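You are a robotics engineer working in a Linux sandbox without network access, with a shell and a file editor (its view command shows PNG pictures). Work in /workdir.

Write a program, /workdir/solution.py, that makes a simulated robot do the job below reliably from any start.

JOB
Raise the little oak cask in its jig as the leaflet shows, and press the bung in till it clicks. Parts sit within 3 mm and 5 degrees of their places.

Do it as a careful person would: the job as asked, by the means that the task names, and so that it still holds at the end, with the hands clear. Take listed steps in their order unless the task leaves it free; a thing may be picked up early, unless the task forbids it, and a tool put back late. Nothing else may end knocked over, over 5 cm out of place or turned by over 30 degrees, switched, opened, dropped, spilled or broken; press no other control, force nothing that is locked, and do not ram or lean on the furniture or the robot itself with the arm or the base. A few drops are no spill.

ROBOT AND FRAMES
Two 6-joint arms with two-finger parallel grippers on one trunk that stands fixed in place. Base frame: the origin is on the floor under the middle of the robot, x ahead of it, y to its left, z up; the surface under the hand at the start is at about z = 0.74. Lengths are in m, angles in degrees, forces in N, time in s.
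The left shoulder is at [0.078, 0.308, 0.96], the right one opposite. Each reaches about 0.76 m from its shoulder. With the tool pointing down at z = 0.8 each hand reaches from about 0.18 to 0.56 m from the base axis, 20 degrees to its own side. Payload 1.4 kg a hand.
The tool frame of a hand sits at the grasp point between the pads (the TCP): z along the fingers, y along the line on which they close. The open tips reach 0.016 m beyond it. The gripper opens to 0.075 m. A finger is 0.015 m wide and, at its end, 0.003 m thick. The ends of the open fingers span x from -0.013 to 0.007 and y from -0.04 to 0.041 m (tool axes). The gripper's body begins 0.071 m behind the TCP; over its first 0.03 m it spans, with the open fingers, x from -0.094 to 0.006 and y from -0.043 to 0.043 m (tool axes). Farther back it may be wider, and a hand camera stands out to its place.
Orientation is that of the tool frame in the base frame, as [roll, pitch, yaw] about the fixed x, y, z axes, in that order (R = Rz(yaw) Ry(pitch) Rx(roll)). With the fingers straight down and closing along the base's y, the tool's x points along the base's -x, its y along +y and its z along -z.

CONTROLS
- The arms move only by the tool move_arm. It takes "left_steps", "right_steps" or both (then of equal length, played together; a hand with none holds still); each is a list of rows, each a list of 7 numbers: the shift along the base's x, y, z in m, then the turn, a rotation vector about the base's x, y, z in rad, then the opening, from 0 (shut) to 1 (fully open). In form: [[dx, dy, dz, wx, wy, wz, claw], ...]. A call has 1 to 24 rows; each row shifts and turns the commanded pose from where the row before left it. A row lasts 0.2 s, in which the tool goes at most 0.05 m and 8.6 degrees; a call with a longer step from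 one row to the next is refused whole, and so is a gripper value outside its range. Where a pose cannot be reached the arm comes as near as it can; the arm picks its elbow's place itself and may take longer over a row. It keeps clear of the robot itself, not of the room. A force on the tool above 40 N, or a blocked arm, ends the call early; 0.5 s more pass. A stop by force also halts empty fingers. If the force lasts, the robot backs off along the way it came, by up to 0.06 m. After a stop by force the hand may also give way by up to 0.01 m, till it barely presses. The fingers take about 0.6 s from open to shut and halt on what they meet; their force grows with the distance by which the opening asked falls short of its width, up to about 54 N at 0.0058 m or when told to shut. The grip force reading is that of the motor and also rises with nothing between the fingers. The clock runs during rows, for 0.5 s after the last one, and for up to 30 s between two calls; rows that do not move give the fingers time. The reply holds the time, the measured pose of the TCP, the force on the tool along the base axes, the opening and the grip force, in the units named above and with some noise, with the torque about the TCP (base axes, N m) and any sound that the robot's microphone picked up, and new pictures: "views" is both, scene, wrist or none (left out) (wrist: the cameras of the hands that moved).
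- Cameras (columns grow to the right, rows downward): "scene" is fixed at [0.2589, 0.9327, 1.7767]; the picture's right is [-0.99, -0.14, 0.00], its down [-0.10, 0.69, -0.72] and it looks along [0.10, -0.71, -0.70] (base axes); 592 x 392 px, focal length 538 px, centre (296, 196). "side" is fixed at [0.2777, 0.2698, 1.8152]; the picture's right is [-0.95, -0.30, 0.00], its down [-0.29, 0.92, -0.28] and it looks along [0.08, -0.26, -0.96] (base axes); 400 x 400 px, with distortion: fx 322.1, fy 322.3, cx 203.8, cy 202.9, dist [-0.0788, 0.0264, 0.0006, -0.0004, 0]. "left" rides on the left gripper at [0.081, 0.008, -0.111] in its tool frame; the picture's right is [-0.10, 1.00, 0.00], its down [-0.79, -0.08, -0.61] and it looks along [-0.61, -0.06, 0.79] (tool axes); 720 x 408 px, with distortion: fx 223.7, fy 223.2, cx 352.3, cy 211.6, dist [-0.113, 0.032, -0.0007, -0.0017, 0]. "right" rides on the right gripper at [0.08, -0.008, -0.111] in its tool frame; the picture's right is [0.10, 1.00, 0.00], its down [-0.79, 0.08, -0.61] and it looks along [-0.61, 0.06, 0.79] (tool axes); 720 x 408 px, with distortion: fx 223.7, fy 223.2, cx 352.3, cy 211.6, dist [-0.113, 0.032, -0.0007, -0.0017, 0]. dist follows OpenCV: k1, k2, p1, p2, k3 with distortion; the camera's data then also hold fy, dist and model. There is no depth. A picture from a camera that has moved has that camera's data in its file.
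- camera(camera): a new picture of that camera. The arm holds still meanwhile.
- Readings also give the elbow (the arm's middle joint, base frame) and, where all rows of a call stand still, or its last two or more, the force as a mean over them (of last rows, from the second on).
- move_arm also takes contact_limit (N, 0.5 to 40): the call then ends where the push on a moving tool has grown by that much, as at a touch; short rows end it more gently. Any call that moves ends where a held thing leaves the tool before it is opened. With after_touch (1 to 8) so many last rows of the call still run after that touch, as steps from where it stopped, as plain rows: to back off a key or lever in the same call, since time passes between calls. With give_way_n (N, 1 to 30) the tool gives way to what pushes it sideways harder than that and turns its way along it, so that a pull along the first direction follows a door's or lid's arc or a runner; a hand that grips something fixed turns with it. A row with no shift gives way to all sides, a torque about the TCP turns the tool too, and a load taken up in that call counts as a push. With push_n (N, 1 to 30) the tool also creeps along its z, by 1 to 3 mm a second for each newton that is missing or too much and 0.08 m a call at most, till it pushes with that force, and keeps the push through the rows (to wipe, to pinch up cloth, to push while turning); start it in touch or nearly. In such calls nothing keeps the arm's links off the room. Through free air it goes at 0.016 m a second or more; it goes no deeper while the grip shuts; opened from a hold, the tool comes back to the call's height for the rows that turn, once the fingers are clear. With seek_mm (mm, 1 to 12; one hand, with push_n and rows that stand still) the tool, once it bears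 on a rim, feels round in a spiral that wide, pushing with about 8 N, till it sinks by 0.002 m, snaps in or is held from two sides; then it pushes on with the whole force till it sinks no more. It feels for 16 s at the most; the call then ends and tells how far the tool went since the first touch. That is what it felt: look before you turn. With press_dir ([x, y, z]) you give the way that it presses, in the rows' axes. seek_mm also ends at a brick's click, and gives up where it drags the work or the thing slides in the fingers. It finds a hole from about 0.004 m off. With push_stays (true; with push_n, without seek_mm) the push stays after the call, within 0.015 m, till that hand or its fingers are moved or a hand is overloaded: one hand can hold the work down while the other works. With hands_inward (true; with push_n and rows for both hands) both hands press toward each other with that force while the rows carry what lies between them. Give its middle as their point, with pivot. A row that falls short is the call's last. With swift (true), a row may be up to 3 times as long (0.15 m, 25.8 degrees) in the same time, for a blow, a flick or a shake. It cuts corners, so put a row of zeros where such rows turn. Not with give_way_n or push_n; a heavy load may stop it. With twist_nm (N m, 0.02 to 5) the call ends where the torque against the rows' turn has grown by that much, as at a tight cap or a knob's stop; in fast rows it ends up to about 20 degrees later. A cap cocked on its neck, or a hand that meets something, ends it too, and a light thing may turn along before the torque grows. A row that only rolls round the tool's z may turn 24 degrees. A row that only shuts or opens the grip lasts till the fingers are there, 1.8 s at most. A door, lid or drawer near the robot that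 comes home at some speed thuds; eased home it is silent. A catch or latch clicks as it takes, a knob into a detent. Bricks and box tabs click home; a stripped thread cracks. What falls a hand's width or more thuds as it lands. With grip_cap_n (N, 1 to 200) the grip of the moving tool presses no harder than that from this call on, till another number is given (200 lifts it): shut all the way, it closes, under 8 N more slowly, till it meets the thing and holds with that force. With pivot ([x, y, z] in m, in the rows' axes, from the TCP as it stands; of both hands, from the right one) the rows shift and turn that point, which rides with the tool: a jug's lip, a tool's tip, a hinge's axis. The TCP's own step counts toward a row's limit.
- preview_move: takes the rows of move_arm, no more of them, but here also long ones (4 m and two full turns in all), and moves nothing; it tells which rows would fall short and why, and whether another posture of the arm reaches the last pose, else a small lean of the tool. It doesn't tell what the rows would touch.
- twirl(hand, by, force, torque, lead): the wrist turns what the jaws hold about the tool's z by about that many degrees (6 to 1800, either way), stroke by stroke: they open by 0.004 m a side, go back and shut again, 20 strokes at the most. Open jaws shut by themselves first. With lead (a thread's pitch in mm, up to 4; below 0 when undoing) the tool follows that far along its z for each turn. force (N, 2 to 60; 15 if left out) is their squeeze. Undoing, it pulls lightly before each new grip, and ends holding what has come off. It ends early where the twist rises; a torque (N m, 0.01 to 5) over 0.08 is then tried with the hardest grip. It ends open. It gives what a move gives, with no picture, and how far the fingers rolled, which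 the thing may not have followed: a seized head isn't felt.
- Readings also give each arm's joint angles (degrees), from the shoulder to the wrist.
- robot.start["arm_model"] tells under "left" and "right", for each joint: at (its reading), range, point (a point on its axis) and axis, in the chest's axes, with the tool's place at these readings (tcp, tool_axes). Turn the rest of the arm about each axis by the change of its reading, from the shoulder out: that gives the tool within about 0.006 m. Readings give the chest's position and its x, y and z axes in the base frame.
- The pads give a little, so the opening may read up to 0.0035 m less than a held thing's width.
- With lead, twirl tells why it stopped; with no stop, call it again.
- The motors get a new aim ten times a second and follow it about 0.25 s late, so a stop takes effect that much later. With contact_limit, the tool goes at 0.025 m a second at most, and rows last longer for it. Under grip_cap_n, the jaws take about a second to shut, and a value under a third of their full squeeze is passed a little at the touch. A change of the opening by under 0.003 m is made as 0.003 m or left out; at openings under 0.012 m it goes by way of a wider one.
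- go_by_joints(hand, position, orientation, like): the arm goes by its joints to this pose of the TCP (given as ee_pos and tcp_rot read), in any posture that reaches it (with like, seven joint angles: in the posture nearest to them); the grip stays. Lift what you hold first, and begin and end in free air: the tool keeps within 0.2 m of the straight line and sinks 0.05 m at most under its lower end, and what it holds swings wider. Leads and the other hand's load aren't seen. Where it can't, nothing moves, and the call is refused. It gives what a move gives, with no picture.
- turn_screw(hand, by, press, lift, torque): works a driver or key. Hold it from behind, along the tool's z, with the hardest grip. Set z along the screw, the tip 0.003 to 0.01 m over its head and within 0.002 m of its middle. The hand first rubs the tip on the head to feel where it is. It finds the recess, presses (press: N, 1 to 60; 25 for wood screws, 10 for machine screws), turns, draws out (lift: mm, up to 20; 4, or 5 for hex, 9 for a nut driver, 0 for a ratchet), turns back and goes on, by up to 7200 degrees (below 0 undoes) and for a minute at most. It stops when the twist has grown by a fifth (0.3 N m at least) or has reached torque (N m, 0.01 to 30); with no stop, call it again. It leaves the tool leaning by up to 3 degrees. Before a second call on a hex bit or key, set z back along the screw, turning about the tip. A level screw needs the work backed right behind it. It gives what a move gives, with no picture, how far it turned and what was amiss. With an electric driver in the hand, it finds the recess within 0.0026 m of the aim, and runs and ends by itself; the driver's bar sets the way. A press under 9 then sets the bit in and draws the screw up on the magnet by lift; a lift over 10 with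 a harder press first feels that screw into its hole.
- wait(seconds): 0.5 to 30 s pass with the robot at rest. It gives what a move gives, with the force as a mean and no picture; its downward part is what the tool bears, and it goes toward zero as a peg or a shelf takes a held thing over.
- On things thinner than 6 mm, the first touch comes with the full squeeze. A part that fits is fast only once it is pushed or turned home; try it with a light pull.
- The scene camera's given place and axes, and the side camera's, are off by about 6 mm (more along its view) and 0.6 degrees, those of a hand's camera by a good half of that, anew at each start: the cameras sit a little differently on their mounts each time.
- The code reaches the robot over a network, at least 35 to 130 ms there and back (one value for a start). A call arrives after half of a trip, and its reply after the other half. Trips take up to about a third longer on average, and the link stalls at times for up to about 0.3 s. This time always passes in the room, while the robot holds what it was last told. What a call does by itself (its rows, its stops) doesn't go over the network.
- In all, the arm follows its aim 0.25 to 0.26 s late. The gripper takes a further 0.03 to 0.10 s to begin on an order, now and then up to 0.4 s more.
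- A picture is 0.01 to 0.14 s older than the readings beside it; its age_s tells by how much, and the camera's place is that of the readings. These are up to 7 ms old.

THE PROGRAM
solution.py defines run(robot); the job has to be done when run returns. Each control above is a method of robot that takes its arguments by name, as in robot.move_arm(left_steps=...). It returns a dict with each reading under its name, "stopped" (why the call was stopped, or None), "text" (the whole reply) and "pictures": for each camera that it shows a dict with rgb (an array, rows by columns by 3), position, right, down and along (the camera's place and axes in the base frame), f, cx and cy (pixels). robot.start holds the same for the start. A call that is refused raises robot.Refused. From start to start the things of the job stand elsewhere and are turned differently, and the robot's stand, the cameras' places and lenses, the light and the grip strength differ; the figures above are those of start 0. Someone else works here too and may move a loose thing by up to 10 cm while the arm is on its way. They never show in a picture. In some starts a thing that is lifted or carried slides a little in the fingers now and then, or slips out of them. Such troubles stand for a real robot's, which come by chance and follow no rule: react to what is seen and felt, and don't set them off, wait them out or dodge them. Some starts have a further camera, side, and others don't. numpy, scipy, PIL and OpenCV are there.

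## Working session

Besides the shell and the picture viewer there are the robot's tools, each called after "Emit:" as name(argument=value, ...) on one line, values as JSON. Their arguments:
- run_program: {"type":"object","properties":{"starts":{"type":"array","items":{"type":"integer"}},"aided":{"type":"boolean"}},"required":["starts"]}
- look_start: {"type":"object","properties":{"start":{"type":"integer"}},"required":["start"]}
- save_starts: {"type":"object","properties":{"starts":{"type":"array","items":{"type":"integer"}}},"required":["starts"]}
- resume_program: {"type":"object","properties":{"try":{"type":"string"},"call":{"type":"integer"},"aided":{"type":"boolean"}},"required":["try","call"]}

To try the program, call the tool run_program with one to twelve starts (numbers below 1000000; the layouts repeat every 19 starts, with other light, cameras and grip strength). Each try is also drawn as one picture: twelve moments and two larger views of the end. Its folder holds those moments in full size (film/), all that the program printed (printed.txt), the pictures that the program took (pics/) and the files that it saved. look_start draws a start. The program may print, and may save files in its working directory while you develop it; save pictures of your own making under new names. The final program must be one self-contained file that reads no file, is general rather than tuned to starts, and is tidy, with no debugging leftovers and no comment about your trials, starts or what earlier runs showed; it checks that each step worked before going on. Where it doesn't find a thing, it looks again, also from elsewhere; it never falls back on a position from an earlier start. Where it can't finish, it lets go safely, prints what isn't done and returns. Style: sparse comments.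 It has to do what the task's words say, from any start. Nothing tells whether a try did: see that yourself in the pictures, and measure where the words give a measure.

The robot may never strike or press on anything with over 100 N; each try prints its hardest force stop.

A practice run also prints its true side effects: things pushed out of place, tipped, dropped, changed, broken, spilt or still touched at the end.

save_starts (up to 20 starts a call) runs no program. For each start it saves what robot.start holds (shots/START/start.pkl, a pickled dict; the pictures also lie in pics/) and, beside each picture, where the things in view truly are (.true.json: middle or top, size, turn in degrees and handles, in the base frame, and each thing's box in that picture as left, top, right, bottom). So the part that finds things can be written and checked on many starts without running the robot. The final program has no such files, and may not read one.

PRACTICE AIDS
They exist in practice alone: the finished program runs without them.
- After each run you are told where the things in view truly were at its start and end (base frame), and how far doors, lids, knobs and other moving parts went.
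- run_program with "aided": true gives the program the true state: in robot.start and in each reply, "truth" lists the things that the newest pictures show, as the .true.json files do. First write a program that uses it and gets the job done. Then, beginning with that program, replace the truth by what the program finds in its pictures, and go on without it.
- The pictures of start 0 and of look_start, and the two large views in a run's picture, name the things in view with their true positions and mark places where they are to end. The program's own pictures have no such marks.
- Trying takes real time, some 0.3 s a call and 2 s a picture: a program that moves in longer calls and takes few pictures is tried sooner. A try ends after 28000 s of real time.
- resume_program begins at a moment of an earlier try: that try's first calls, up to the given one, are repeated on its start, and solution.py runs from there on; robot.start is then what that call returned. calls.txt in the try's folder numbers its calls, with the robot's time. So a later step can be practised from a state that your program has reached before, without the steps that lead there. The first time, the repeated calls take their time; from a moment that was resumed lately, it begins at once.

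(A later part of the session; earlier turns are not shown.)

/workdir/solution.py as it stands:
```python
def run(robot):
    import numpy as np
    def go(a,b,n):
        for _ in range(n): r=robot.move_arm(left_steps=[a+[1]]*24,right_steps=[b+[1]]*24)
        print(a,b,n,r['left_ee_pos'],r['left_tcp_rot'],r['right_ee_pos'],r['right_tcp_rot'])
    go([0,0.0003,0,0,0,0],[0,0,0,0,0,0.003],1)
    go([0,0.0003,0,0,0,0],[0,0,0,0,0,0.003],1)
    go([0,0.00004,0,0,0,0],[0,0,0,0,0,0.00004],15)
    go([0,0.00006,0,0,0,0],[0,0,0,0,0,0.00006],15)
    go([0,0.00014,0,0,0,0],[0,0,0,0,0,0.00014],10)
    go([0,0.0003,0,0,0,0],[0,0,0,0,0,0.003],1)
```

```bash
cd /workdir && for s in 0 4 6 11 15; do echo == $s; awk '/STEP 18/{f=1} /STEP 20/{f=0} f' runs/024_start$s/notes.txt | grep -v regained | cut -c1-150; done
```

```text
== 0
761 STEP 18 ('top hoop',) 196
761 plan 0.006544 right small hoop [ 391.4 -430.7] lean 30 [  -0.   -0. -120.]
771 grip small hoop [ 0.4 -0.   0.4  0.   0.2  0. ] 0.0003
773 held small hoop 0.9938 286 0 [  55.    -6.2   28.3 -109.2  116.5   38.8]
774 way [0.] [  0.   0. -70.] [  0.   0. -70.] [  0.   0. -70.] [64.5 61.3 57.7]
777 held small hoop 0.9674 216 0 [  55.2   -6.2   28.3 -108.9  116.9   40.2]
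779 leans before [ 0.9  0.7  0.2  0.9  0.2 -0.9  0.8  1.   0.7] [0.3 0.1] 52.29 54.66 [1.  0.9 0.9 1.  0.8 1.  1.  0.7 0.9]
786 stair (-1.5, 9, 3) [ 0.6 -0.  -0.3 -2.8  0.1  1.2] 0.9512
794 stair (-1.5, 2.5, 3) [ 1.3 -1.2 -5.9 -2.6 -6.   1.9] 0.9758
805 stair (1.5, 2, 3) [-1.  -0.9 -3.3 -2.3  0.1  0.2] 0.9562
807 setback stopped in row 3 (right hand): the held thing left the tool; the commanded pose is now the measured one
809 dropped small hoop [545.7 -48.6 889. ] [ 391.1 -431.4  740. ]
871 FAIL Failed('could not find: small hoop') [('attempt', 1679), ('recover', 1358), ('seek', 1206), ('survey', 1191)]
== 4
647 STEP 18 ('top hoop',) 176
647 plan 0.006511 right small hoop [ 425.  -419.2] lean 30 [  -0.   -0. -120.]
659 grip small hoop [-0.1 -0.  -0.1  0.  -0.4 -0. ] 0.0006
661 held small hoop 0.9666 300 0.0006 [  54.2   -4.    27.8 -109.2  112.9   30.9]
662 way [0.] [  0.   0. -70.] [  0.   0. -70.] [  0.   0. -70.] [62.  58.7 54.9]
665 held small hoop 0.9374 224 0.0006 [  54.1   -3.6   27.8 -109.1  113.2   31.2]
667 leans before [0.6 0.7 0.1 0.3 0.1 0.2 0.3 0.6 0.7] [0.3 0. ] 51.72 54.12 [0.9 0.9 0.9 1.  0.9 1.  0.9 0.8 1. ]
685 stair (-1.5, 9, 3) [ 0.8 -0.  -0.4 -1.4 -0.5  0.3] 0.8795
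696 stair (-1.5, 2.5, 3) [-0.1 -0.1  0.7 -1.4 -0.5  0.4] 0.8793
713 stair (1.5, 2, 3) [-0.1 -0.9  0.4 -1.2 -0.4  0.5] 0.9135
730 stair (0.8, -4, 1.5) [ 0.2 -0.6  0.9 -1.6 -0.5  0.5] 0.965
737 stair (0.3, -7, 0.5) [ 0.6  0.  -0.2 -1.9 -0.7  0.7] 0.9591
737 leans last [ 1.7  1.3  0.7 -0.2  0.2 -0.3  0.4  0.7  1.8] [0.9 0.1] 52.41 54.69 [1.  1.  1.  1.  0.8 1.  1.  0.7 1. ]
741 let go small hoop 0.8329 251 [ 0.5  1.   0.   0.   0.  -0.1]
741 STEP 19 ('top hoop',) 194
== 6
679 STEP 18 ('top hoop',) 177
679 plan 0.006377 right small hoop [ 391.8 -434.4] lean 30 [  -0.   -0. -120.]
691 grip small hoop [-0.9 -0.   0.9  0.  -0.6 -0. ] 0.0003
693 held small hoop 0.9108 273 0.0003 [  54.2   -4.7   28.6 -106.8  114.6   31.1]
694 way [0.] [  0.   0. -70.] [  0.   0. -70.] [  0.   0. -70.] [64.5 61.4 57.8]
697 held small hoop 0.9148 207 0.0005 [  54.1   -4.6   28.5 -106.3  115.1   31.4]
699 leans before [ 0.8  1.4  1.   1.2 -0.1 -0.1  0.8  1.4  0.9] [0.3 0.2] 52.6 54.92 [1.  0.9 0.9 0.9 0.9 1.  0.9 0.8 0.9]
705 stair (-1.5, 9, 3) [-0.3  0.2  0.6 -0.2  0.5 -0.1] 0.9018
722 stair (-1.5, 2.5, 3) [ 0.8 -1.3  1.4 -1.3  0.1  1.7] 0.8832
739 stair (1.5, 2, 3) [-1.5  0.3  0.7 -1.   0.3  0.2] 0.9309
745 stair (0.8, -4, 1.5) [-0.3 -0.2  0.4 -1.6 -0.2  0.6] 0.9456
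753 stair (0.3, -7, 0.5) [ 0.1 -0.3  0.5 -1.9 -0.3  0.7] 0.9488
753 leans last [1.5 1.2 0.8 0.5 1.3 0.9 0.8 1.6 1.5] [ 0.3 -0.4] 53.4 55.59 [1.  1.  1.  0.9 0.8 0.9 1.  0.6 0.9]
757 let go small hoop 0.8009 265 [-0.1  0.2  0.   0.   0.   0.1]
757 STEP 19 ('top hoop',) 194
== 11
776 STEP 18 ('top hoop',) 225
776 plan 0.009981 right small hoop [ 416.1 -423.5] lean 30 [  -0.   -0. -120.]
785 grip small hoop [-0.6 -0.  -0.5  0.   0.  -0. ] 0.0004
787 held small hoop 0.9854 288 0.0004 [  53.7   -4.    26.8 -107.   114.    31.1]
788 way [0.] [  0.   0. -80.] [  0.   0. -80.] [  0.   0. -80.] [61.3 57.9 54.1]
791 held small hoop 0.971 217 0.0004 [  53.7   -3.9   26.7 -106.5  114.5   31.8]
793 leans before [ 1.   1.1  1.3  1.5  0.3 -0.   0.4  0.3  0.3] [-0.1  0.6] 52.18 54.49 [0.9 1.  1.  0.9 0.7 1.  0.9 0.9 1. ]
807 stair (-1.5, 9, 3) [-0.2  0.3  1.4 -1.1  0.2  0. ] 0.967
821 stair (-1.5, 2.5, 3) [-1.2  0.1  1.2 -1.4 -0.   0.5] 0.8787
838 stair (1.5, 2, 3) [-0.5 -0.2  0.3 -1.6 -0.3 -0.3] 0.9552
855 stair (0.8, -4, 1.5) [ 0.4 -0.3  0.6 -1.3 -0.5 -0.1] 0.9517
864 stair (0.3, -7, 0.5) [ 0.6 -0.5 -1.  -1.3 -0.3 -0. ] 0.9362
864 leans last [ 1.2  0.3 -0.2 -0.4 -0.4  0.5  1.   1.1  1.3] [ 0.7 -0.5] 52.06 54.3 [1.  1.  1.  0.8 0.9 0.9 1.  0.9 1. ]
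868 let go small hoop 0.8479 257 [ 0.3  0.4  0.   0.  -0.  -0. ]
868 STEP 19 ('top hoop',) 242
== 15
635 STEP 18 ('top hoop',) 202
635 plan 0.006746 right small hoop [ 402.3 -428.2] lean 30 [ 0.  0. 80.]
645 grip small hoop [-0.3  0.  -0.2 -0.   0.4 -0. ] 0.0005
647 held small hoop 0.9826 318 0.0005 [ 53.4   4.6  27.3 108.5 112.3 -31.1]
648 way [0.] [  0.   0. 130.] [  0.   0. 130.] [  0.   0. 130.] [62.3 59.1 55.4]
651 held small hoop 0.9902 258 0.0005 [ 53.3   4.6  27.1 108.3 112.5 -31.3]
653 leans before [1.3 1.1 0.6 0.9 0.2 0.2 0.8 0.6 1.3] [0.5 0.2] 52.25 54.59 [0.9 1.  1.  0.7 0.9 1.  0.9 0.9 0.9]
669 stair (-1.5, 9, 3) [-0.2 -0.5  0.9  0.2  0.1 -0.8] 0.9735
681 stair (-1.5, 2.5, 3) [ 0.3 -0.4  0.9  0.8 -0.1  0.5] 0.9661
692 stair (1.5, 2, 3) [-0.2 -0.3  1.4  0.7  1.7  0.4] 0.9432
704 stair (0.8, -4, 1.5) [ 0.1  0.5 -0.6  1.3 -0.9 -0.1] 0.9472
713 stair (0.3, -7, 0.5) [ 0.2 -0.5  1.   1.  -0.3  0.5] 0.9542
713 leans last [0.8 0.9 0.4 0.3 0.7 1.2 0.3 0.3 0.6] [0. 0.] 52.37 54.66 [0.9 1.  0.9 0.7 1.  0.9 0.9 0.9 1. ]
717 let go small hoop 0.8488 258 [-0.  -0.3  0.  -0.   0.   0.2]
717 STEP 19 ('top hoop',) 220
```

```bash
cd /workdir; ls; wc -l src/*; cat go.sh; cat mk.py; cat exp/devrun.py
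```

```text
aim.py
aims.py
ba.py
ba0.py
ba1.pkl
ba1.py
ba2.pkl
ba2.py
bah.pkl
bah.py
base.py
bias.py
c1.txt
c2.txt
cal2.py
cal_1.pkl
cal_12.pkl
cal_14.pkl
cal_2.pkl
cal_3.pkl
cal_9.pkl
calib.py
calib0.py
colour.pkl
d2.py
d3.py
d4.py
d5.py
d6.py
d7.pkl
d7.py
d8.py
dev.py
dyn.pkl
dyn.py
exp
fake.py
fit.py
fit1.py
fit2.py
fit3.py
geo.py
go.sh
lib.py
mk.py
mon.sh
mon.txt
mont.py
pics
plot.py
poses.pkl
press.py
rect.py
runs
see.py
shots
shots.py
showv.py
slips.py
solution.py
src
src_old1
src_old2
src_old3
start0
t1.py
t10.py
t11.py
t12.py
t13.py
t14.py
t15.py
t16.pkl
t16.py
t17.py
t18.py
t19.py
t2.py
t20.py
t21.py
t22.pkl
t22.py
t23.py
t24.py
t3.py
t4.py
t5.py
t6.py
t7.py
t8.py
t9.py
tapstat.py
tr.py
v
v3.pkl
vis.py
world.py
z2.py
zoom.py
zv.py
   67 src/a_math.py
   66 src/b_chain.py
  126 src/c_arm.py
  235 src/d_mesh.py
   74 src/e_kit.py
  190 src/f_track.py
  111 src/g_hand.py
   52 src/h_room.py
  132 src/i_bench.py
  136 src/j_move.py
  150 src/k_grip.py
  339 src/l_job.py
 1678 total
#!/bin/bash
# go.sh [UNTIL] [run step]
python3 mk.py abcdefghijklmnopq exp/devrun.py
[ -n "$1" ] && sed -i "s/UNTIL=99/UNTIL=$1/" solution.py
[ -n "$2" ] && sed -i "s/RESUME=None/RESUME=('$2',$3)/" solution.py && grep "STEP $3\b" runs/$2/notes.txt
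python3 -c "import ast;ast.parse(open('solution.py').read())"
import sys,glob
# mk.py letters extra files...
fs=[f for f in sorted(glob.glob('src/*.py')) if f[4] in sys.argv[1]]+sys.argv[2:]
open('solution.py','w').write('\n\n'.join(open(f).read() for f in fs))
import pickle,time,sys,types,traceback,os
np.set_printoptions(precision=1,suppress=True,linewidth=250)
LOG=[];NOTE=[];SHOTS=[];BASE=[0]
RESUME=None;UNTIL=99
def note(*a):
    NOTE.append((BASE[0]+len(LOG),)+a);open('notes.txt','a').write(' '.join([str(BASE[0]+len(LOG))]+['%.4g'%v if isinstance(v,float) else str(v) for v in a])+'\n')
def logged(robot):
    def wrap_(f):
        def g(**k):
            r=f(**k);LOG.append((k,{a:b for a,b in r.items() if a not in('pictures','text') }));return r
        return g
    robot.move_arm=wrap_(robot.move_arm)
_update=Bench.update
def update(self,hand,picture,things,rough=False):
    _update(self,hand,picture,things,rough)
    SHOTS.append((BASE[0]+len(LOG),hand.name,hand.camera(),hand.tool(),hand.width,[(t.kind,t.T,t.seen,t.shown,t.held) for t in self.things+[t for t in things if t not in self.things]]))
Bench.update=update
_tap=Arm.tap;TAPS=[]
def tap(self,change):
    q,m=self.q,self.motor;_tap(self,change);TAPS.append((BASE[0]+len(LOG),self.name,q,change,self.q-q,self.motor-m))
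Arm.tap=tap
_regain=Bench.regain
def regain(self,hand,picture,thing,sigma):
    _regain(self,hand,picture,thing,sigma)
    SHOTS.append((BASE[0]+len(LOG),hand.name,hand.camera(),hand.tool(),hand.width,[(t.kind,t.T,t.seen,t.shown,t.held) for t in self.things]))
Bench.regain=regain
class Un(pickle.Unpickler):
    def find_class(s,m,n): return globals()[n] if n in globals() and m.split('.')[0] not in('numpy','builtins','scipy') else super().find_class(m,n)
    def persistent_load(s,k): return s.robot if k=='robot' else s.robot.start if k=='reply' else MESH[k]
def save(job,robot,name):
    if not hasattr(sys.modules.get(__name__),'Cooper'): sys.modules[__name__]=types.SimpleNamespace(**globals())
    class P(pickle.Pickler):
        def persistent_id(s,o):
            if o is robot: return 'robot'
            if o is job.left.reply or o is job.right.reply: return 'reply'
            if isinstance(o,Mesh): return next((k for k,m in MESH.items() if m is o),None)
    P(open(name,'wb')).dump((BASE[0]+len(LOG),job))
def run(robot):
    logged(robot);first=0
    if RESUME:
        u=Un(open(f'/workdir/runs/{RESUME[0]}/state{RESUME[1]}.pkl','rb'));u.robot=robot;BASE[0],job=u.load();first=RESUME[1]
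    else: job=Cooper(robot)
    try:
        for k,(f,a) in enumerate(job.steps()):
            if first<=k<UNTIL:
                save(job,robot,f'state{k}.pkl');note('STEP',k,a[1:2],round(time.process_time()));f(*a)
            elif k==UNTIL: save(job,robot,f'state{k}.pkl');note('STEP',k)
    except Exception as e:
        save(job,robot,'state99.pkl');note('FAIL',repr(e),[(f.name,f.lineno) for f in traceback.extract_tb(e.__traceback__)][1:]);print(k,repr(e))
    finally: pickle.dump((SHOTS,LOG,NOTE),open('log.pkl','wb'));pickle.dump(TAPS,open('taps.pkl','wb'))
```

```bash
cd /workdir; cat src/a_math.py src/b_chain.py src/c_arm.py
```

```text
from contextlib import suppress
from itertools import product

import cv2
import numpy as np
from scipy.optimize import linear_sum_assignment
from scipy.sparse.csgraph import dijkstra
from scipy.spatial import ConvexHull
from scipy.spatial.distance import cdist
from scipy.spatial.transform import Rotation as Rot

MM = 0.001
inv = np.linalg.inv
norm = np.linalg.norm


def pose(p=(0, 0, 0), R=np.eye(3)):
    T = np.zeros(np.broadcast_shapes(np.shape(p)[:-1], np.shape(R)[:-2]) + (4, 4))
    T[..., :3, :3], T[..., :3, 3], T[..., 3, 3] = R, p, 1
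    return T


def turn(axis, deg):
    return Rot.from_euler(axis, deg, degrees=True).as_matrix()


def apply(T, X):
    return np.asarray(X) @ T[:3, :3].T + T[:3, 3]


def twist(v):
    return pose(v[..., :3], Rot.from_rotvec(v[..., 3:]).as_matrix())


def gap(A, B):
    """Shift and rotation vector, in the outer frame, that take pose A to pose B."""
    return np.r_[B[:3, 3] - A[:3, 3], Rot.from_matrix(B[:3, :3] @ A[:3, :3].T).as_rotvec()]


def nudge(T, v):
    return pose(T[..., :3, 3] + v[..., :3], Rot.from_rotvec(v[..., 3:]).as_matrix() @ T[..., :3, :3])


def spread(shift_mm, turn_deg):
    return np.r_[np.broadcast_to(shift_mm, 3) * MM, np.radians(np.broadcast_to(turn_deg, 3))]


def raised(T, dz):
    return pose((0, 0, dz)) @ T


def downward(yaw, lean=0):
    """Tool axes with the fingers down, leaning towards the heading yaw."""
    return turn('yz', [180 - lean, yaw])


def wrap(deg):
    return (deg + 180) % 360 - 180


def polar(r, deg):
    return np.array([r * np.cos(np.radians(deg)), r * np.sin(np.radians(deg)), 0])


def box(*spans):
    """All combinations of the values."""
    return np.stack(np.meshgrid(*spans, indexing='ij'), -1).reshape(-1, len(spans))
class Chain:
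    """Kinematics of one arm: a turntable, three parallel joints and a two-joint wrist."""
    USED = [0, 1, 3, 4, 5, 6]

    def __init__(self, model, chest):
        self.zero = np.array(model['at'])[self.USED]
        self.range = np.array(model['range'])[self.USED]
        self.point = apply(chest, np.array(model['point'])[self.USED])
        axis = np.array(model['axis'])[self.USED] @ chest[:3, :3].T
        self.axis = axis / norm(axis, axis=1)[:, None]
        self.tool = chest @ pose(model['tcp'], Rot.from_matrix(np.array(model['tool_axes']).T).as_matrix())
        self.cross = np.cross(np.eye(3), self.axis[:, None])
        self.tool, self.point, self.axis = self.frames(np.array([0, 0, 90, 0, 90, 0]))
        self.zero = np.array([0., 0, 90, 0, 90, 0])
        self.cross = np.cross(np.eye(3), self.axis[:, None])
        p, a = self.point, self.axis
        wrist = p[4] + a[4] * ((p[5] - p[4]) @ a[4])
        self.wrist = apply(inv(self.tool), wrist)
        links = np.diff(np.vstack([p[1:4], wrist])[:, ::2], axis=0)
        self.length, self.slant = norm(links, axis=1), np.arctan2(*links.T)

    def frames(self, q):
        """Tool pose, and a point and the direction of each joint axis, for one posture or a stack of them."""
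        angles = np.radians(q - self.zero)[..., None, None]
        R = np.eye(3) + np.sin(angles) * self.cross + (1 - np.cos(angles)) * (self.cross @ self.cross)
        links = pose(self.point - np.einsum('...kij,kj->...ki', R, self.point), R)
        for k in range(1, 6):
            links[..., k, :, :] = links[..., k - 1, :, :] @ links[..., k, :, :]
        points, axes = (np.einsum('...kij,kj->...ki', links[..., :3, :3], v) for v in (self.point, self.axis))
        return links[..., 5, :, :] @ self.tool, points + links[..., :3, 3], axes

    def fk(self, q):
        return self.frames(q)[0]

    def jacobian(self, q, at=None):
        """Shift of a point that rides with the tool, and the tool's turn, for a degree of each joint."""
        T, points, axes = self.frames(q)
        return np.radians(np.hstack([np.cross(axes, (T[:3, 3] if at is None else at) - points), axes]).T)

    def ik(self, T):
        """Elbow-up joint angles for one pose or a stack of them; NaN beyond reach."""
        R = T[..., :3, :3]
        w = T[..., :3, 3] + R @ self.wrist - self.point[0]
        heading = np.arctan2(w[..., 1], w[..., 0])
        ahead = np.stack([np.cos(heading), np.sin(heading), 0 * heading], -1)
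        side = np.cross([0, 0, 1], ahead)
        z = R[..., 2]
        pitch = np.arctan2((z * ahead).sum(-1), z[..., 2]) % (2 * np.pi)
        normal = ahead * np.cos(pitch)[..., None] - np.array([0, 0, 1]) * np.sin(pitch)[..., None]
        shoulder = self.point[1] - self.point[0]
        l1, l2, l3 = self.length
        x = np.hypot(w[..., 0], w[..., 1]) - shoulder[0] - l3 * np.sin(pitch)
        y = w[..., 2] - shoulder[2] - l3 * np.cos(pitch)
        c = (x * x + y * y - l1 * l1 - l2 * l2) / (2 * l1 * l2)
        bend = np.arccos(np.where(np.abs(c) < 1, c, np.nan))
        upper = np.arctan2(x, y) - np.arctan2(l2 * np.sin(bend), l1 + l2 * np.cos(bend))
        q2 = upper - self.slant[0]
        q3 = upper + bend - self.slant[1] - q2
        hand = self.axis[0, 2]
        roll = np.arctan2(-(R[..., 1] * normal).sum(-1), (R[..., 0] * normal).sum(-1))
        q = [heading * hand, q2, q3, pitch - self.slant[2] - q2 - q3, -np.arcsin((z * side).sum(-1)) * hand, roll * hand]
        return np.degrees(np.stack(q, -1)) + self.zero

    def margin(self, q):
        """Degrees left to the nearest joint limit."""
        return np.nan_to_num(np.minimum(q - self.range[:, 0], self.range[:, 1] - q), nan=-99).min(-1)
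OPEN = 0.075
MASSES = np.array([1.0, 0.45, 0.4, 0.6])
# For each joint, in degrees and degrees per N m of load: its lag in motion, the kick that frees it, and its droop.
FRICTION = np.array([(0.33, 0.46, 0.49, 0.51, 0.55, 0.54), (0, 0.11, 0.09, 0.65, 1.36, 0)])
STICTION = np.array([(0.35, -0.2, 0.8, 1.0, 1.15, 1.1), (0, 0.3, 0.2, 1.0, 2.4, 0)])
DROOP = np.array([0, 0.04, 0.07, 0.11, 0.9, 0])
# Its free play, how far it goes for a degree of kick beyond that, and the scatter of such a step.
PLAY = np.array([0.175, 0.075, 0.01, 0.03, 0.1, 0.07])
GAIN = np.array([1, 0.7, 0.6, 0.5, 0.57, 0.57])
SCATTER = np.array([0.1, 0.13, 0.25, 0.14, 0.07, 0.08])
# Bending the elbow while the tool stays nearly where it is; a small error in the aim goes a long way here.
FOLD = np.array([0, -0.5, 1, -0.5, 0, 0])


class Halted(Exception):
    """The robot ended a call early."""


class Arm:
    """One arm, driven in joint space so that the joints' friction and play can be made up for."""

    def __init__(self, robot, name):
        self.robot, self.name = robot, name
        self.chain = Chain(robot.start['arm_model'][name], pose(robot.start['chest position']))
        self.aim, self.misfits = self.reading(robot.start), []
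        self.q = self.motor = self.angles(robot.start)
        self.reply, self.width, self.opening = robot.start, robot.start[name + '_width'], OPEN
        self.lag, self.kick, self.fold = np.zeros((2, 6)), np.zeros((2, 6)), 0
        self.heard, self.lost = '', False

    def reading(self, reply):
        return pose(reply[self.name + '_ee_pos'], turn('xyz', reply[self.name + '_tcp_rot']))

    def angles(self, reply):
        """The motors' angles, refined by the reading of the tool's pose."""
        q, noise = np.array(reply[self.name + '_joint angles'])[Chain.USED], spread(0.17, 0.04)
        miss, J = gap(self.chain.fk(q), self.reading(reply)), self.chain.jacobian(q) / noise[:, None]
        self.misfits.append(miss * [1, 1, 1, 0, 0, 0])
        self.bias = np.mean(self.misfits, 0)
        return q + np.linalg.solve(J.T @ J + np.eye(6) / 0.035 ** 2, J.T @ ((miss - self.bias) / noise))

    def read(self, reply):
        self.reply, self.width = reply, reply[self.name + '_width']
        self.heard += reply.get('heard') or ''
        self.lost |= 'left the tool' in (reply['stopped'] or '')
        before, self.motor = self.motor, self.angles(reply)
        moved = np.where(np.abs(self.motor - before) > 0.08, self.motor - before, 0)
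        self.q = self.motor + np.clip(self.q - before - moved, -PLAY, PLAY)

    def call(self, rows, **options):
        rows = [[*np.array(v, float).tolist(), float(self.opening / OPEN)] for v in rows]
        self.read(self.robot.move_arm(**{self.name + '_steps': rows}, **options))
        if self.reply['stopped'] or 'now the measured' in self.reply['text']:
            self.aim = self.reading(self.reply)
            raise Halted(self.reply['stopped'] or 'a pose was out of reach')

    def send(self, aims, **options):
        rows = []
        aims = np.clip(aims, *(self.chain.range + (0.3, -0.3)).T)
        aims[:, 2] = np.maximum(aims[:, 2], 22)
        for T in nudge(self.chain.fk(aims), self.bias):
            v = gap(self.aim, T)
            n = int(max(norm(v[:3]) / 0.048, norm(v[3:]) / 0.145)) + 1
            rows += [v / n] * n
            self.aim = T
        for part in np.array_split(rows, (len(rows) + 23) // 24):
            self.call(part, **options)

    def torque(self, q):
        """Rough torque of the arm's own weight about each joint."""
        T, p, axes = self.chain.frames(q)
        wrist = apply(T, self.chain.wrist)
        middles = np.array([(p[2] + p[3]) / 2, (p[3] + wrist) / 2, wrist, apply(T, (-0.04, 0, -0.1))])
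        carried = np.arange(6)[:, None] <= np.arange(2, 6)
        levers = ((middles - p[:, None]) * (MASSES * carried)[..., None]).sum(1)
        return (np.cross(levers, (0, 0, -9.81)) * axes).sum(1)

    def lead(self, q, way=0, table=FRICTION):
        """How far the aim has to be ahead of each motor to move it this way, or to leave it at ease."""
        load = self.torque(q)
        return way * (table[0] + table[1] * np.abs(load)) - DROOP * load

    def follow(self, path, rest=3, **options):
        """Goes along joint angles, one for each row, leading every joint by its lag."""
        aims, last, begun, way = [], self.q, self.q, np.zeros(6)
        for q in path:
            now = np.where(np.abs(q - last) > 0.02, np.sign(q - last), way)
            begun, way = np.where(now == way, begun, last), now
            side = (way > 0).astype(int), np.arange(6)
            lead = self.lead(q, way) + np.where(way == 0, self.motor - self.q, way * PLAY + self.lag[side])
            aims += [q + lead] if aims else [last + lead, q + lead]
            last = q
        self.send(aims + aims[-1:] * rest, **options)
        moved = (self.motor - begun) * way > 0.5
        self.q = np.where(moved, self.motor - way * PLAY, self.q)
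        if rest and np.abs(last - self.q).max() < 1.2:
            self.lag[side] += 0.06 * moved * (last - self.q)

    def tap(self, change):
        """Small steps of some joints, each by a kick that lasts one row."""
        way, before = np.sign(change), self.motor
        side = (way > 0).astype(int), np.arange(6)
        goal = np.where(way == 0, before, self.q + change + way * PLAY)
        size = np.abs(goal - before)
        kick, rest = before + self.lead(goal, way, STICTION) + way * (size / GAIN + self.kick[side]), goal + self.lead(goal)
        rest[0] = kick[0]
        self.send(np.array([kick, rest, rest]) + self.fold * FOLD)
        jump = (self.motor - goal)[2]
        self.fold = np.clip(0.6 * self.fold - 0.8 * jump * (abs(jump) > 0.6 + size[2]), -2.5, 2.5)
        self.kick *= 0.98
        self.kick[side] += np.abs(way) * np.clip(0.5 * (size - (self.motor - before) * way), -0.15, 0.15)
        self.kick = np.clip(self.kick, -0.4, 0.7)

    def relax(self):
        self.send([self.motor + self.lead(self.motor)])

    def fingers(self, opening, **options):
        self.opening = min(opening, OPEN)
        self.call(np.zeros((2, 6)), **options)

    def clicked(self):
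        return 'snap' in self.heard or 'click' in self.heard

    def photo(self):
        self.call(np.zeros((1, 6)), views='wrist')
        return Picture(self.reply['pictures'][self.name])
```

```bash
cd /workdir; cat src/d_mesh.py src/e_kit.py
```

```text
TABLE_Z = 0.74
TABLE, GREEN, OAK, CHAR, BLACK, STEEL, RED, FINGER, HIDDEN = range(9)
# Log colour of each material against the table's, and how much darker its upright faces are.
COLOUR = np.array([(0, 0, 0), (-0.76, -0.44, -0.38), (-0.04, -0.16, -0.3), (-1.0, -1.05, -1.1), (-1.02, -1.04, -1.04),
                   (-0.07, 0.04, 0.26), (-0.18, -0.8, -0.72), (-1.1, -1.1, -1.1), (0, 0, 0)])
SHADE = np.outer([0, 0.34, 0.5, 0.2, 0.39, 0.53, 0.55, 0, 0], [0.85, 0.95, 1.25])
BACKDROPS = np.array([(0, 0, 0), (0, 0, 0), (0.1, 0.2, 0.4), (-0.85, -0.8, -0.6), (-0.85, -0.8, -0.6)])
CONTRAST = np.array([(1, 1, 1), (8, -8, 0), (3, 3, -6)])


class Mesh:
    """Closed triangle mesh that knows which two faces meet at each edge."""

    def __init__(self, *pieces, creases=True):
        starts = np.cumsum([0] + [len(p[0]) for p in pieces])
        self.V = np.vstack([p[0] for p in pieces])
        self.F = np.vstack([p[1] + s for p, s in zip(pieces, starts)])
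        self.stuff = np.concatenate([p[2] for p in pieces])
        a, b, c = self.V[self.F.T]
        n = np.cross(b - a, c - a)
        self.N = n / (norm(n, axis=1)[:, None] + 1e-15)
        faces = {}
        for i, f in enumerate(self.F.tolist()):
            for k in range(3):
                faces.setdefault(tuple(sorted((f[k], f[k - 1]))), []).append(i)
        faces = {e: f for e, f in faces.items() if len(f) == 2}
        self.E, self.EF = np.array(list(faces)), np.array(list(faces.values()))
        sharp, border = np.einsum('ij,ij->i', *self.N[self.EF.T]) < 0.85, np.ptp(self.stuff[self.EF], axis=1) > 0
        self.drawn = border | (sharp & creases)
        a, b = self.V[self.E[sharp | border].T]
        dots = np.vstack([a + (b - a) * t for t in np.linspace(0, 1, 13)])
        dots = dots[np.argsort(-dots[:, 2], kind='stable')]
        self.dots = dots[np.unique((dots / 0.006).round(), axis=0, return_index=True)[1]]


def ears(outline):
    """Triangles that fill a flat, possibly concave outline."""
    P = outline - outline.mean(0)
    normal = np.cross(P, np.roll(P, -1, 0)).sum(0)
    left, out = list(range(len(P))), []

    def area(a, b, c):
        return np.cross(P[b] - P[a], P[c] - P[a]) @ normal

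    while len(left) > 3:
        corners = [(left[i - 2], left[i - 1], left[i]) for i in range(len(left))]
        free = [(a, b, c) for a, b, c in corners if area(a, b, c) > 1e-16 and not any(
            min(area(a, b, k), area(b, c, k), area(c, a, k)) > -1e-16 for k in left if k not in (a, b, c))]
        out.append(min(free or corners, key=lambda t: norm(P[t[0]] - P[t[2]])))
        left.remove(out[-1][1])
    return out + [tuple(left)]


def loft(rings, stuff, ring=False):
    """Skin over a stack of outlines, closed into a ring or by a cap at both ends."""
    rings = np.array(rings, float)
    n, m = rings.shape[:2]
    stuff = np.broadcast_to(stuff, m)
    F, S = [], []
    for i in range(n if ring else n - 1):
        for k in range(m):
            a, b = i * m + k, i * m + (k + 1) % m
            c, d = (i + 1) % n * m + (k + 1) % m, (i + 1) % n * m + k
            F += [(a, b, c), (a, c, d)]
            S += [stuff[k]] * 2
    if not ring:
        for a, b, c in ears(rings[0]):
            F += [(a, c, b), tuple((n - 1) * m + np.array([a, b, c]))]
            S += [stuff[0]] * 2
    V, F = rings.reshape(-1, 3), np.array(F)
    if np.linalg.det(V[F] - V.mean(0)).sum() < 0:
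        F = F[:, ::-1]
    return V, F, np.array(S)


def lathe(profile, stuff, n=48):
    a = np.arange(n) * 2 * np.pi / n
    return loft([[(r * np.cos(t), r * np.sin(t), z) for r, z in profile] for t in a], stuff, ring=True)


def moved(piece, T):
    return apply(T, piece[0]), piece[1], piece[2]


class Lens:
    def __init__(self, pic):
        self.f = np.array([pic['f'], pic.get('fy', pic['f'])])
        self.c = np.array([pic['cx'], pic['cy']])
        self.k = np.array(pic.get('dist', [0] * 5), float)
        self.size = np.array(pic['rgb'].shape[1::-1])

    def pixels(self, X):
        z = np.maximum(X[..., 2], 1e-3)
        x, y = X[..., 0] / z, X[..., 1] / z
        k1, k2, p1, p2, k3 = self.k
        r = x * x + y * y
        g = 1 + r * (k1 + r * (k2 + r * k3))
        return np.stack([x * g + 2 * p1 * x * y + p2 * (r + 2 * x * x),
                         y * g + 2 * p2 * x * y + p1 * (r + 2 * y * y)], -1) * self.f + self.c

    def rays(self, uv):
        uv = np.array(uv, float).reshape(-1, 1, 2)
        K = np.array([[self.f[0], 0, self.c[0]], [0, self.f[1], self.c[1]], [0, 0, 1]])
        n = cv2.undistortPointsIter(uv, K, self.k, None, None, (1, 25, 0)) if len(uv) else uv
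        return np.c_[n.reshape(-1, 2), np.ones(len(n))]

    def inside(self, uv, margin):
        return np.all((uv > margin) & (uv < self.size - 1 - margin), -1)


def camera_pose(pic):
    axes = np.array([pic['right'], pic['down'], pic['along']], float).T
    return pose(pic['position'], Rot.from_matrix(axes).as_matrix())


class Scene:
    """Meshes at their poses, as one camera sees them."""

    def __init__(self, lens, camera, placed):
        self.lens, self.camera, self.placed, self.front = lens, camera, [], []
        faces = []
        for i, (mesh, T) in enumerate(placed):
            C = inv(camera) @ T
            front = np.einsum('ij,ij->i', mesh.N, inv(C)[:3, 3] - mesh.V[mesh.F[:, 0]]) > 0
            P = apply(C, mesh.V)[mesh.F]
            keep = front & (P[..., 2].min(1) > 0.008) & (np.abs(np.linalg.det(P)) > 1e-15)
            faces.append((P[keep], mesh.stuff[keep], mesh.N[keep] @ T[2, :3], np.full(keep.sum(), i)))
            self.placed.append((mesh, C))
            self.front.append(front)
        P, stuff, up, owner = map(np.concatenate, zip(*faces))
        self.stuff, self.up, self.owner = np.r_[stuff, TABLE], np.r_[up, 1], np.r_[owner, -1]
        flat = (P[..., :2] / P[..., 2:]).astype('f4')
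        self.low, self.high = flat.min(1), flat.max(1)
        self.solve = inv(P.transpose(0, 2, 1))

    def cast(self, rays):
        """Depth at which each ray (z = 1) first meets a face, and that face; -1 is the background."""
        depth, face = np.full(len(rays), np.inf), np.full(len(rays), -1)
        order = np.argsort(rays[:, 0])
        for part in np.array_split(order, len(order) // 150 + 1) if len(order) else []:
            xy = rays[part, :2].astype('f4')
            near = np.flatnonzero(((self.high >= xy.min(0)) & (self.low <= xy.max(0))).all(1))
            (x, y), lo, hi = xy.T[:, :, None], self.low[near], self.high[near]
            i, j = np.nonzero((x >= lo[:, 0]) & (x <= hi[:, 0]) & (y >= lo[:, 1]) & (y <= hi[:, 1]))
            i, j = part[i], near[j]
            w = np.einsum('nij,nj->ni', self.solve[j], rays[i])
            hit = w.min(1) >= 0
            z = 1 / w[hit].sum(1)
            far_first = np.argsort(-z)
            i = i[hit][far_first]
            depth[i], face[i] = z[far_first], j[hit][far_first]
        return depth, face

    def outline(self, index, spacing=3.0):
        """Points on the visible edges of one mesh, with the step in colour to be expected across each."""
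        mesh, C = self.placed[index]
        front = self.front[index][mesh.EF]
        edges = np.flatnonzero((front[:, 0] != front[:, 1]) | (front.all(1) & mesh.drawn))
        ends = apply(C, mesh.V[mesh.E[edges]])
        uv = self.lens.pixels(ends)
        ok = (ends[..., 2].min(1) > 0.015) & self.lens.inside(uv, -80).all(1)
        edges, uv = edges[ok], uv[ok]
        length = np.r_[0, np.cumsum(norm(uv[:, 1] - uv[:, 0], axis=1))]
        at = np.arange(spacing / 2, length[-1], spacing)
        k = np.searchsorted(length, at) - 1
        edge, t = edges[k], ((at - length[k]) / (length[k + 1] - length[k]))[:, None]
        a, b = mesh.V[mesh.E[edge].T]
        X = a + (b - a) * t
        P = apply(C, X)
        uv = self.lens.pixels(P)
        d = self.lens.pixels(apply(C, X + (b - a) * 0.01)) - uv
        normal = d[:, ::-1] * [1, -1] / (norm(d, axis=1)[:, None] + 1e-12)
        ok = self.lens.inside(uv, 4)
        ok[ok] = self.cast(P[ok] / P[ok, 2:])[0] > P[ok, 2] - 4e-4
        rise = apply(self.camera, P)[:, 2] - self.camera[2, 3]
        high = self.camera[2, 3] + rise - TABLE_Z > -0.07 * rise / norm(P, axis=1)
        out = select(dict(X=X, uv=uv, normal=normal, high=high, edge=edge, t=t), ok)
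        beside = out['uv'][:, None] + out['normal'][:, None] * np.array([[-2.6], [-0.7], [0.7], [2.6]])
        face = self.cast(self.lens.rays(beside))[1].reshape(-1, 4)
        stuff = self.stuff[face]
        shade = SHADE[stuff] * (np.maximum(self.up[face], -0.2)[..., None] - 1)
        backdrop = ((stuff == TABLE) & out['high'][:, None])[..., None]
        colours = np.array([COLOUR[stuff] + shade * dim + backdrop * behind
                            for dim, behind in zip((1, 0.2, 0.6, 1, 0.2), BACKDROPS)])
        steps = np.einsum('k,vnkc->nvc', [-0.8, -0.2, 0.2, 0.8], colours)
        share = np.einsum('nkc,nc->nk', np.diff(colours[0], axis=1), steps[:, 0])
        rival = np.abs(share[:, ::2]).max(1)
        steps = steps @ CONTRAST.T
        out['step'], out['lone'], out['border'] = steps[:, 0], share[:, 1] > 2 * rival, stuff[:, 1] != stuff[:, 2]
        mirrored = steps[:, :1] * np.where((stuff == BLACK).any(1)[:, None, None], (1, 0, 0), 1)
        steps = np.concatenate([steps, mirrored], 1)
        out['steps'] = np.where(norm(steps, axis=2, keepdims=True) > 0.7, steps, steps[:, :1])
        clear = (share[:, 1] > 0.8 * rival) & (norm(out['step'], axis=1) > 0.7)
        return select(out, clear & (stuff != HIDDEN).all(1))


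def select(points, keep):
    return {k: v[keep] for k, v in points.items()}


def sample(image, uv):
    uv = uv.astype('f4')
    return cv2.remap(image, uv[..., 0], uv[..., 1], cv2.INTER_LINEAR, borderMode=cv2.BORDER_REPLICATE)


def likeness(seen, expected):
    """How well steps in colour match the expected ones, from 0 to 1."""
    size = norm(expected, axis=-1)
    along = (seen * expected).sum(-1) / size
    astray = np.sqrt(np.maximum((seen * seen).sum(-1) - along ** 2, 0))
    return np.clip((along - 0.6 * astray) / (0.6 * size), 0, 1)


class Picture:
    def __init__(self, pic):
        self.lens = Lens(pic)
        self.rgb = cv2.GaussianBlur(pic['rgb'].astype('f4'), (0, 0), 0.6)
        self.tone = np.log(self.rgb + 12) @ CONTRAST.T.astype('f4')

    def edges(self, points, reach):
        """Offset along each point's normal to the edge that suits it best, and how well it does."""
        offsets = np.arange(-np.ceil(reach) - 2, np.ceil(reach) + 2.1, 0.5)
        n = points['normal'][:, None]
        uv = points['uv'][:, None] + n * offsets[:, None]
        rgb = sum(sample(self.rgb, uv + n[..., ::-1] * [s, -s]) for s in (-1, 0, 1)) / 3
        tone = np.log(rgb + 12) @ CONTRAST.T
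        suits = likeness((tone[:, 8:] - tone[:, :-8])[:, None], points['steps'][:, :, None]).max(1)
        slope = rgb[:, 2:] - rgb[:, :-2]
        step = rgb[:, 8:] - rgb[:, :-8]
        step /= norm(step, axis=2, keepdims=True) + 1e-6
        a, b, c = ((slope[:, k:slope.shape[1] - 6 + k] * step).sum(2) for k in (2, 3, 4))
        merit = ((b >= a) & (b > c)) * suits * np.sqrt(np.maximum(b, 0)) * np.exp(-(offsets[4:-4] / reach) ** 2)
        k = np.arange(len(merit)), merit.argmax(1)
        fine = 0.25 * (a[k] - c[k]) / np.minimum(a[k] - 2 * b[k] + c[k], -1e-6)
        return offsets[4:-4][k[1]] + np.clip(fine, -0.5, 0.5), suits[k] * (merit[k] > 0)
JIG_HEIGHT, STAVE_HEIGHT, RING, PITCH, RACK_FLOOR = np.array([16, 140, 47, 56, 8]) * MM


def round_thing(profile, stuff, n=48):
    return lathe(np.array(profile) * MM, stuff, n)


def prism(outline, ys, stuff):
    return loft([[(x * MM, y * MM, z * MM) for x, z in outline] for y in ys], stuff)


def jig_mesh():
    post = [(73, 0), (73, 46), (64, 46), (60.4, 40), (60.4, 36), (58, 36), (58, 12), (55.4, 6), (55.4, 0)]
    posts = [moved(prism(post, (-6, 6), GREEN), pose(R=turn('z', a))) for a in range(45, 360, 90)]
    plate = [(0.1, -4), (15.5, -4), (16.4, 0), (78, 0), (78, -15.8), (0.1, -15.8)]
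    return Mesh(round_thing(plate, GREEN, 64), *posts)


def rack_piece(count):
    half = count * 28 + 3.4
    channel = [(-18.8, 0), (18.8, 0), (18.8, 49.3), (8.4, 49.3), (8.4, 8), (-8.4, 8), (-8.4, 49.3), (-18.8, 49.3)]
    return prism(channel, np.linspace(-half, half, 2 * count), GREEN)


def rack_slots(count):
    return [pose((0.0013, (k - (count - 1) / 2) * PITCH, RACK_FLOOR), turn('z', 180)) for k in range(count)]


def stave_piece():
    """The origin is the middle of the foot; x points out of the cask."""
    half = [(0, 51, 2), (8, 51, 0), (15.8, 51, 0), (15.85, 53.4, 0), (33, 55.8, 0), (50, 56.2, 0), (50.05, 58.4, 0)]
    levels = half + [(70, 59.7, 0)] + [(140 - z, outer, inset) for z, outer, inset in half[::-1]]
    rings = []
    for z, outer, inset in levels:
        arcs = [(r, a * (19.9 - np.degrees(inset / r))) for r, way in ((outer, 1), (42.7, -1))
                for a in way * np.linspace(-1, 1, 5)]
        rings.append([polar(r * MM, a) + (-RING, 0, z * MM) for r, a in arcs])
    return loft(rings, [OAK] * 5 + [CHAR] * 4 + [OAK])


def hoop_mesh(radius, height, stuff):
    return Mesh(round_thing([(radius - 1.7, 0), (radius, 0), (radius, height), (radius - 1.7, height)], stuff))


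def finger_outline(width):
    # Rows: height, back edge, front edge, inner face, outer face.
    levels = np.array([(16, -3.8, 7, 0.1, 2.7), (4, -13.8, 7.2, 0, 4.5), (-15, -30, 7.6, 0.8, 8.3),
                       (-35, -47.4, 8, 1.7, 16.4), (-57, -86, 8.4, 2.6, 24.9)]) * MM
    return np.array([[(a, i, z), (b, i, z), (b, o, z), (a, o, z)] for z, a, b, i, o in levels]) + (0, width / 2, 0)


def hand_mesh(width):
    finger = finger_outline(width) - (0.0014, 0, 0.0023)
    body = [[(x, y * (0.032 + max(width / 2, 0.025)), z) for x, y in [(-0.094, -1), (0.013, -1), (0.013, 1), (-0.094, 1)]]
            for z in (-0.13, -0.052)]
    return Mesh(loft(finger, FINGER), loft(finger * (1, -1, 1), FINGER), loft(body, HIDDEN))


MESH = {
    'jig': jig_mesh(),
    'stave': Mesh(stave_piece(), creases=False),
    'long rack': Mesh(rack_piece(5)),
    'short rack': Mesh(rack_piece(4)),
    'small hoop': hoop_mesh(54, 16, BLACK),
    'large hoop': hoop_mesh(59, 14, STEEL),
    'bottom': Mesh(round_thing([(0.1, 0), (14, 0), (14, 8.5), (42, 8.5), (42, 18), (39.3, 20.7), (0.1, 20.7)], OAK),
                   prism([(-7.8, 20.7), (7.8, 20.7), (7.8, 34), (-7.8, 34)], (-31.6, 31.6), OAK)),
    'head': Mesh(round_thing([(11.6, 0), (39.3, 0), (42, 2.7), (42, 8), (52.5, 8), (52.5, 13.6), (51.2, 15.1),
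                              (19.7, 15.1), (19.7, 29), (11.6, 29)], OAK)),
    'bung': Mesh(round_thing([(0.1, 0), (8.55, 0), (10.3, 4.7), (10.3, 14.1), (13.6, 14.1), (13.6, 26), (11.3, 28),
                              (0.1, 28)], RED, 24), creases=False),
}
SLOTS = {'long rack': rack_slots(5), 'short rack': rack_slots(4)}
STOCKED = Mesh(rack_piece(4), *[moved(stave_piece(), T) for T in rack_slots(4)])
```

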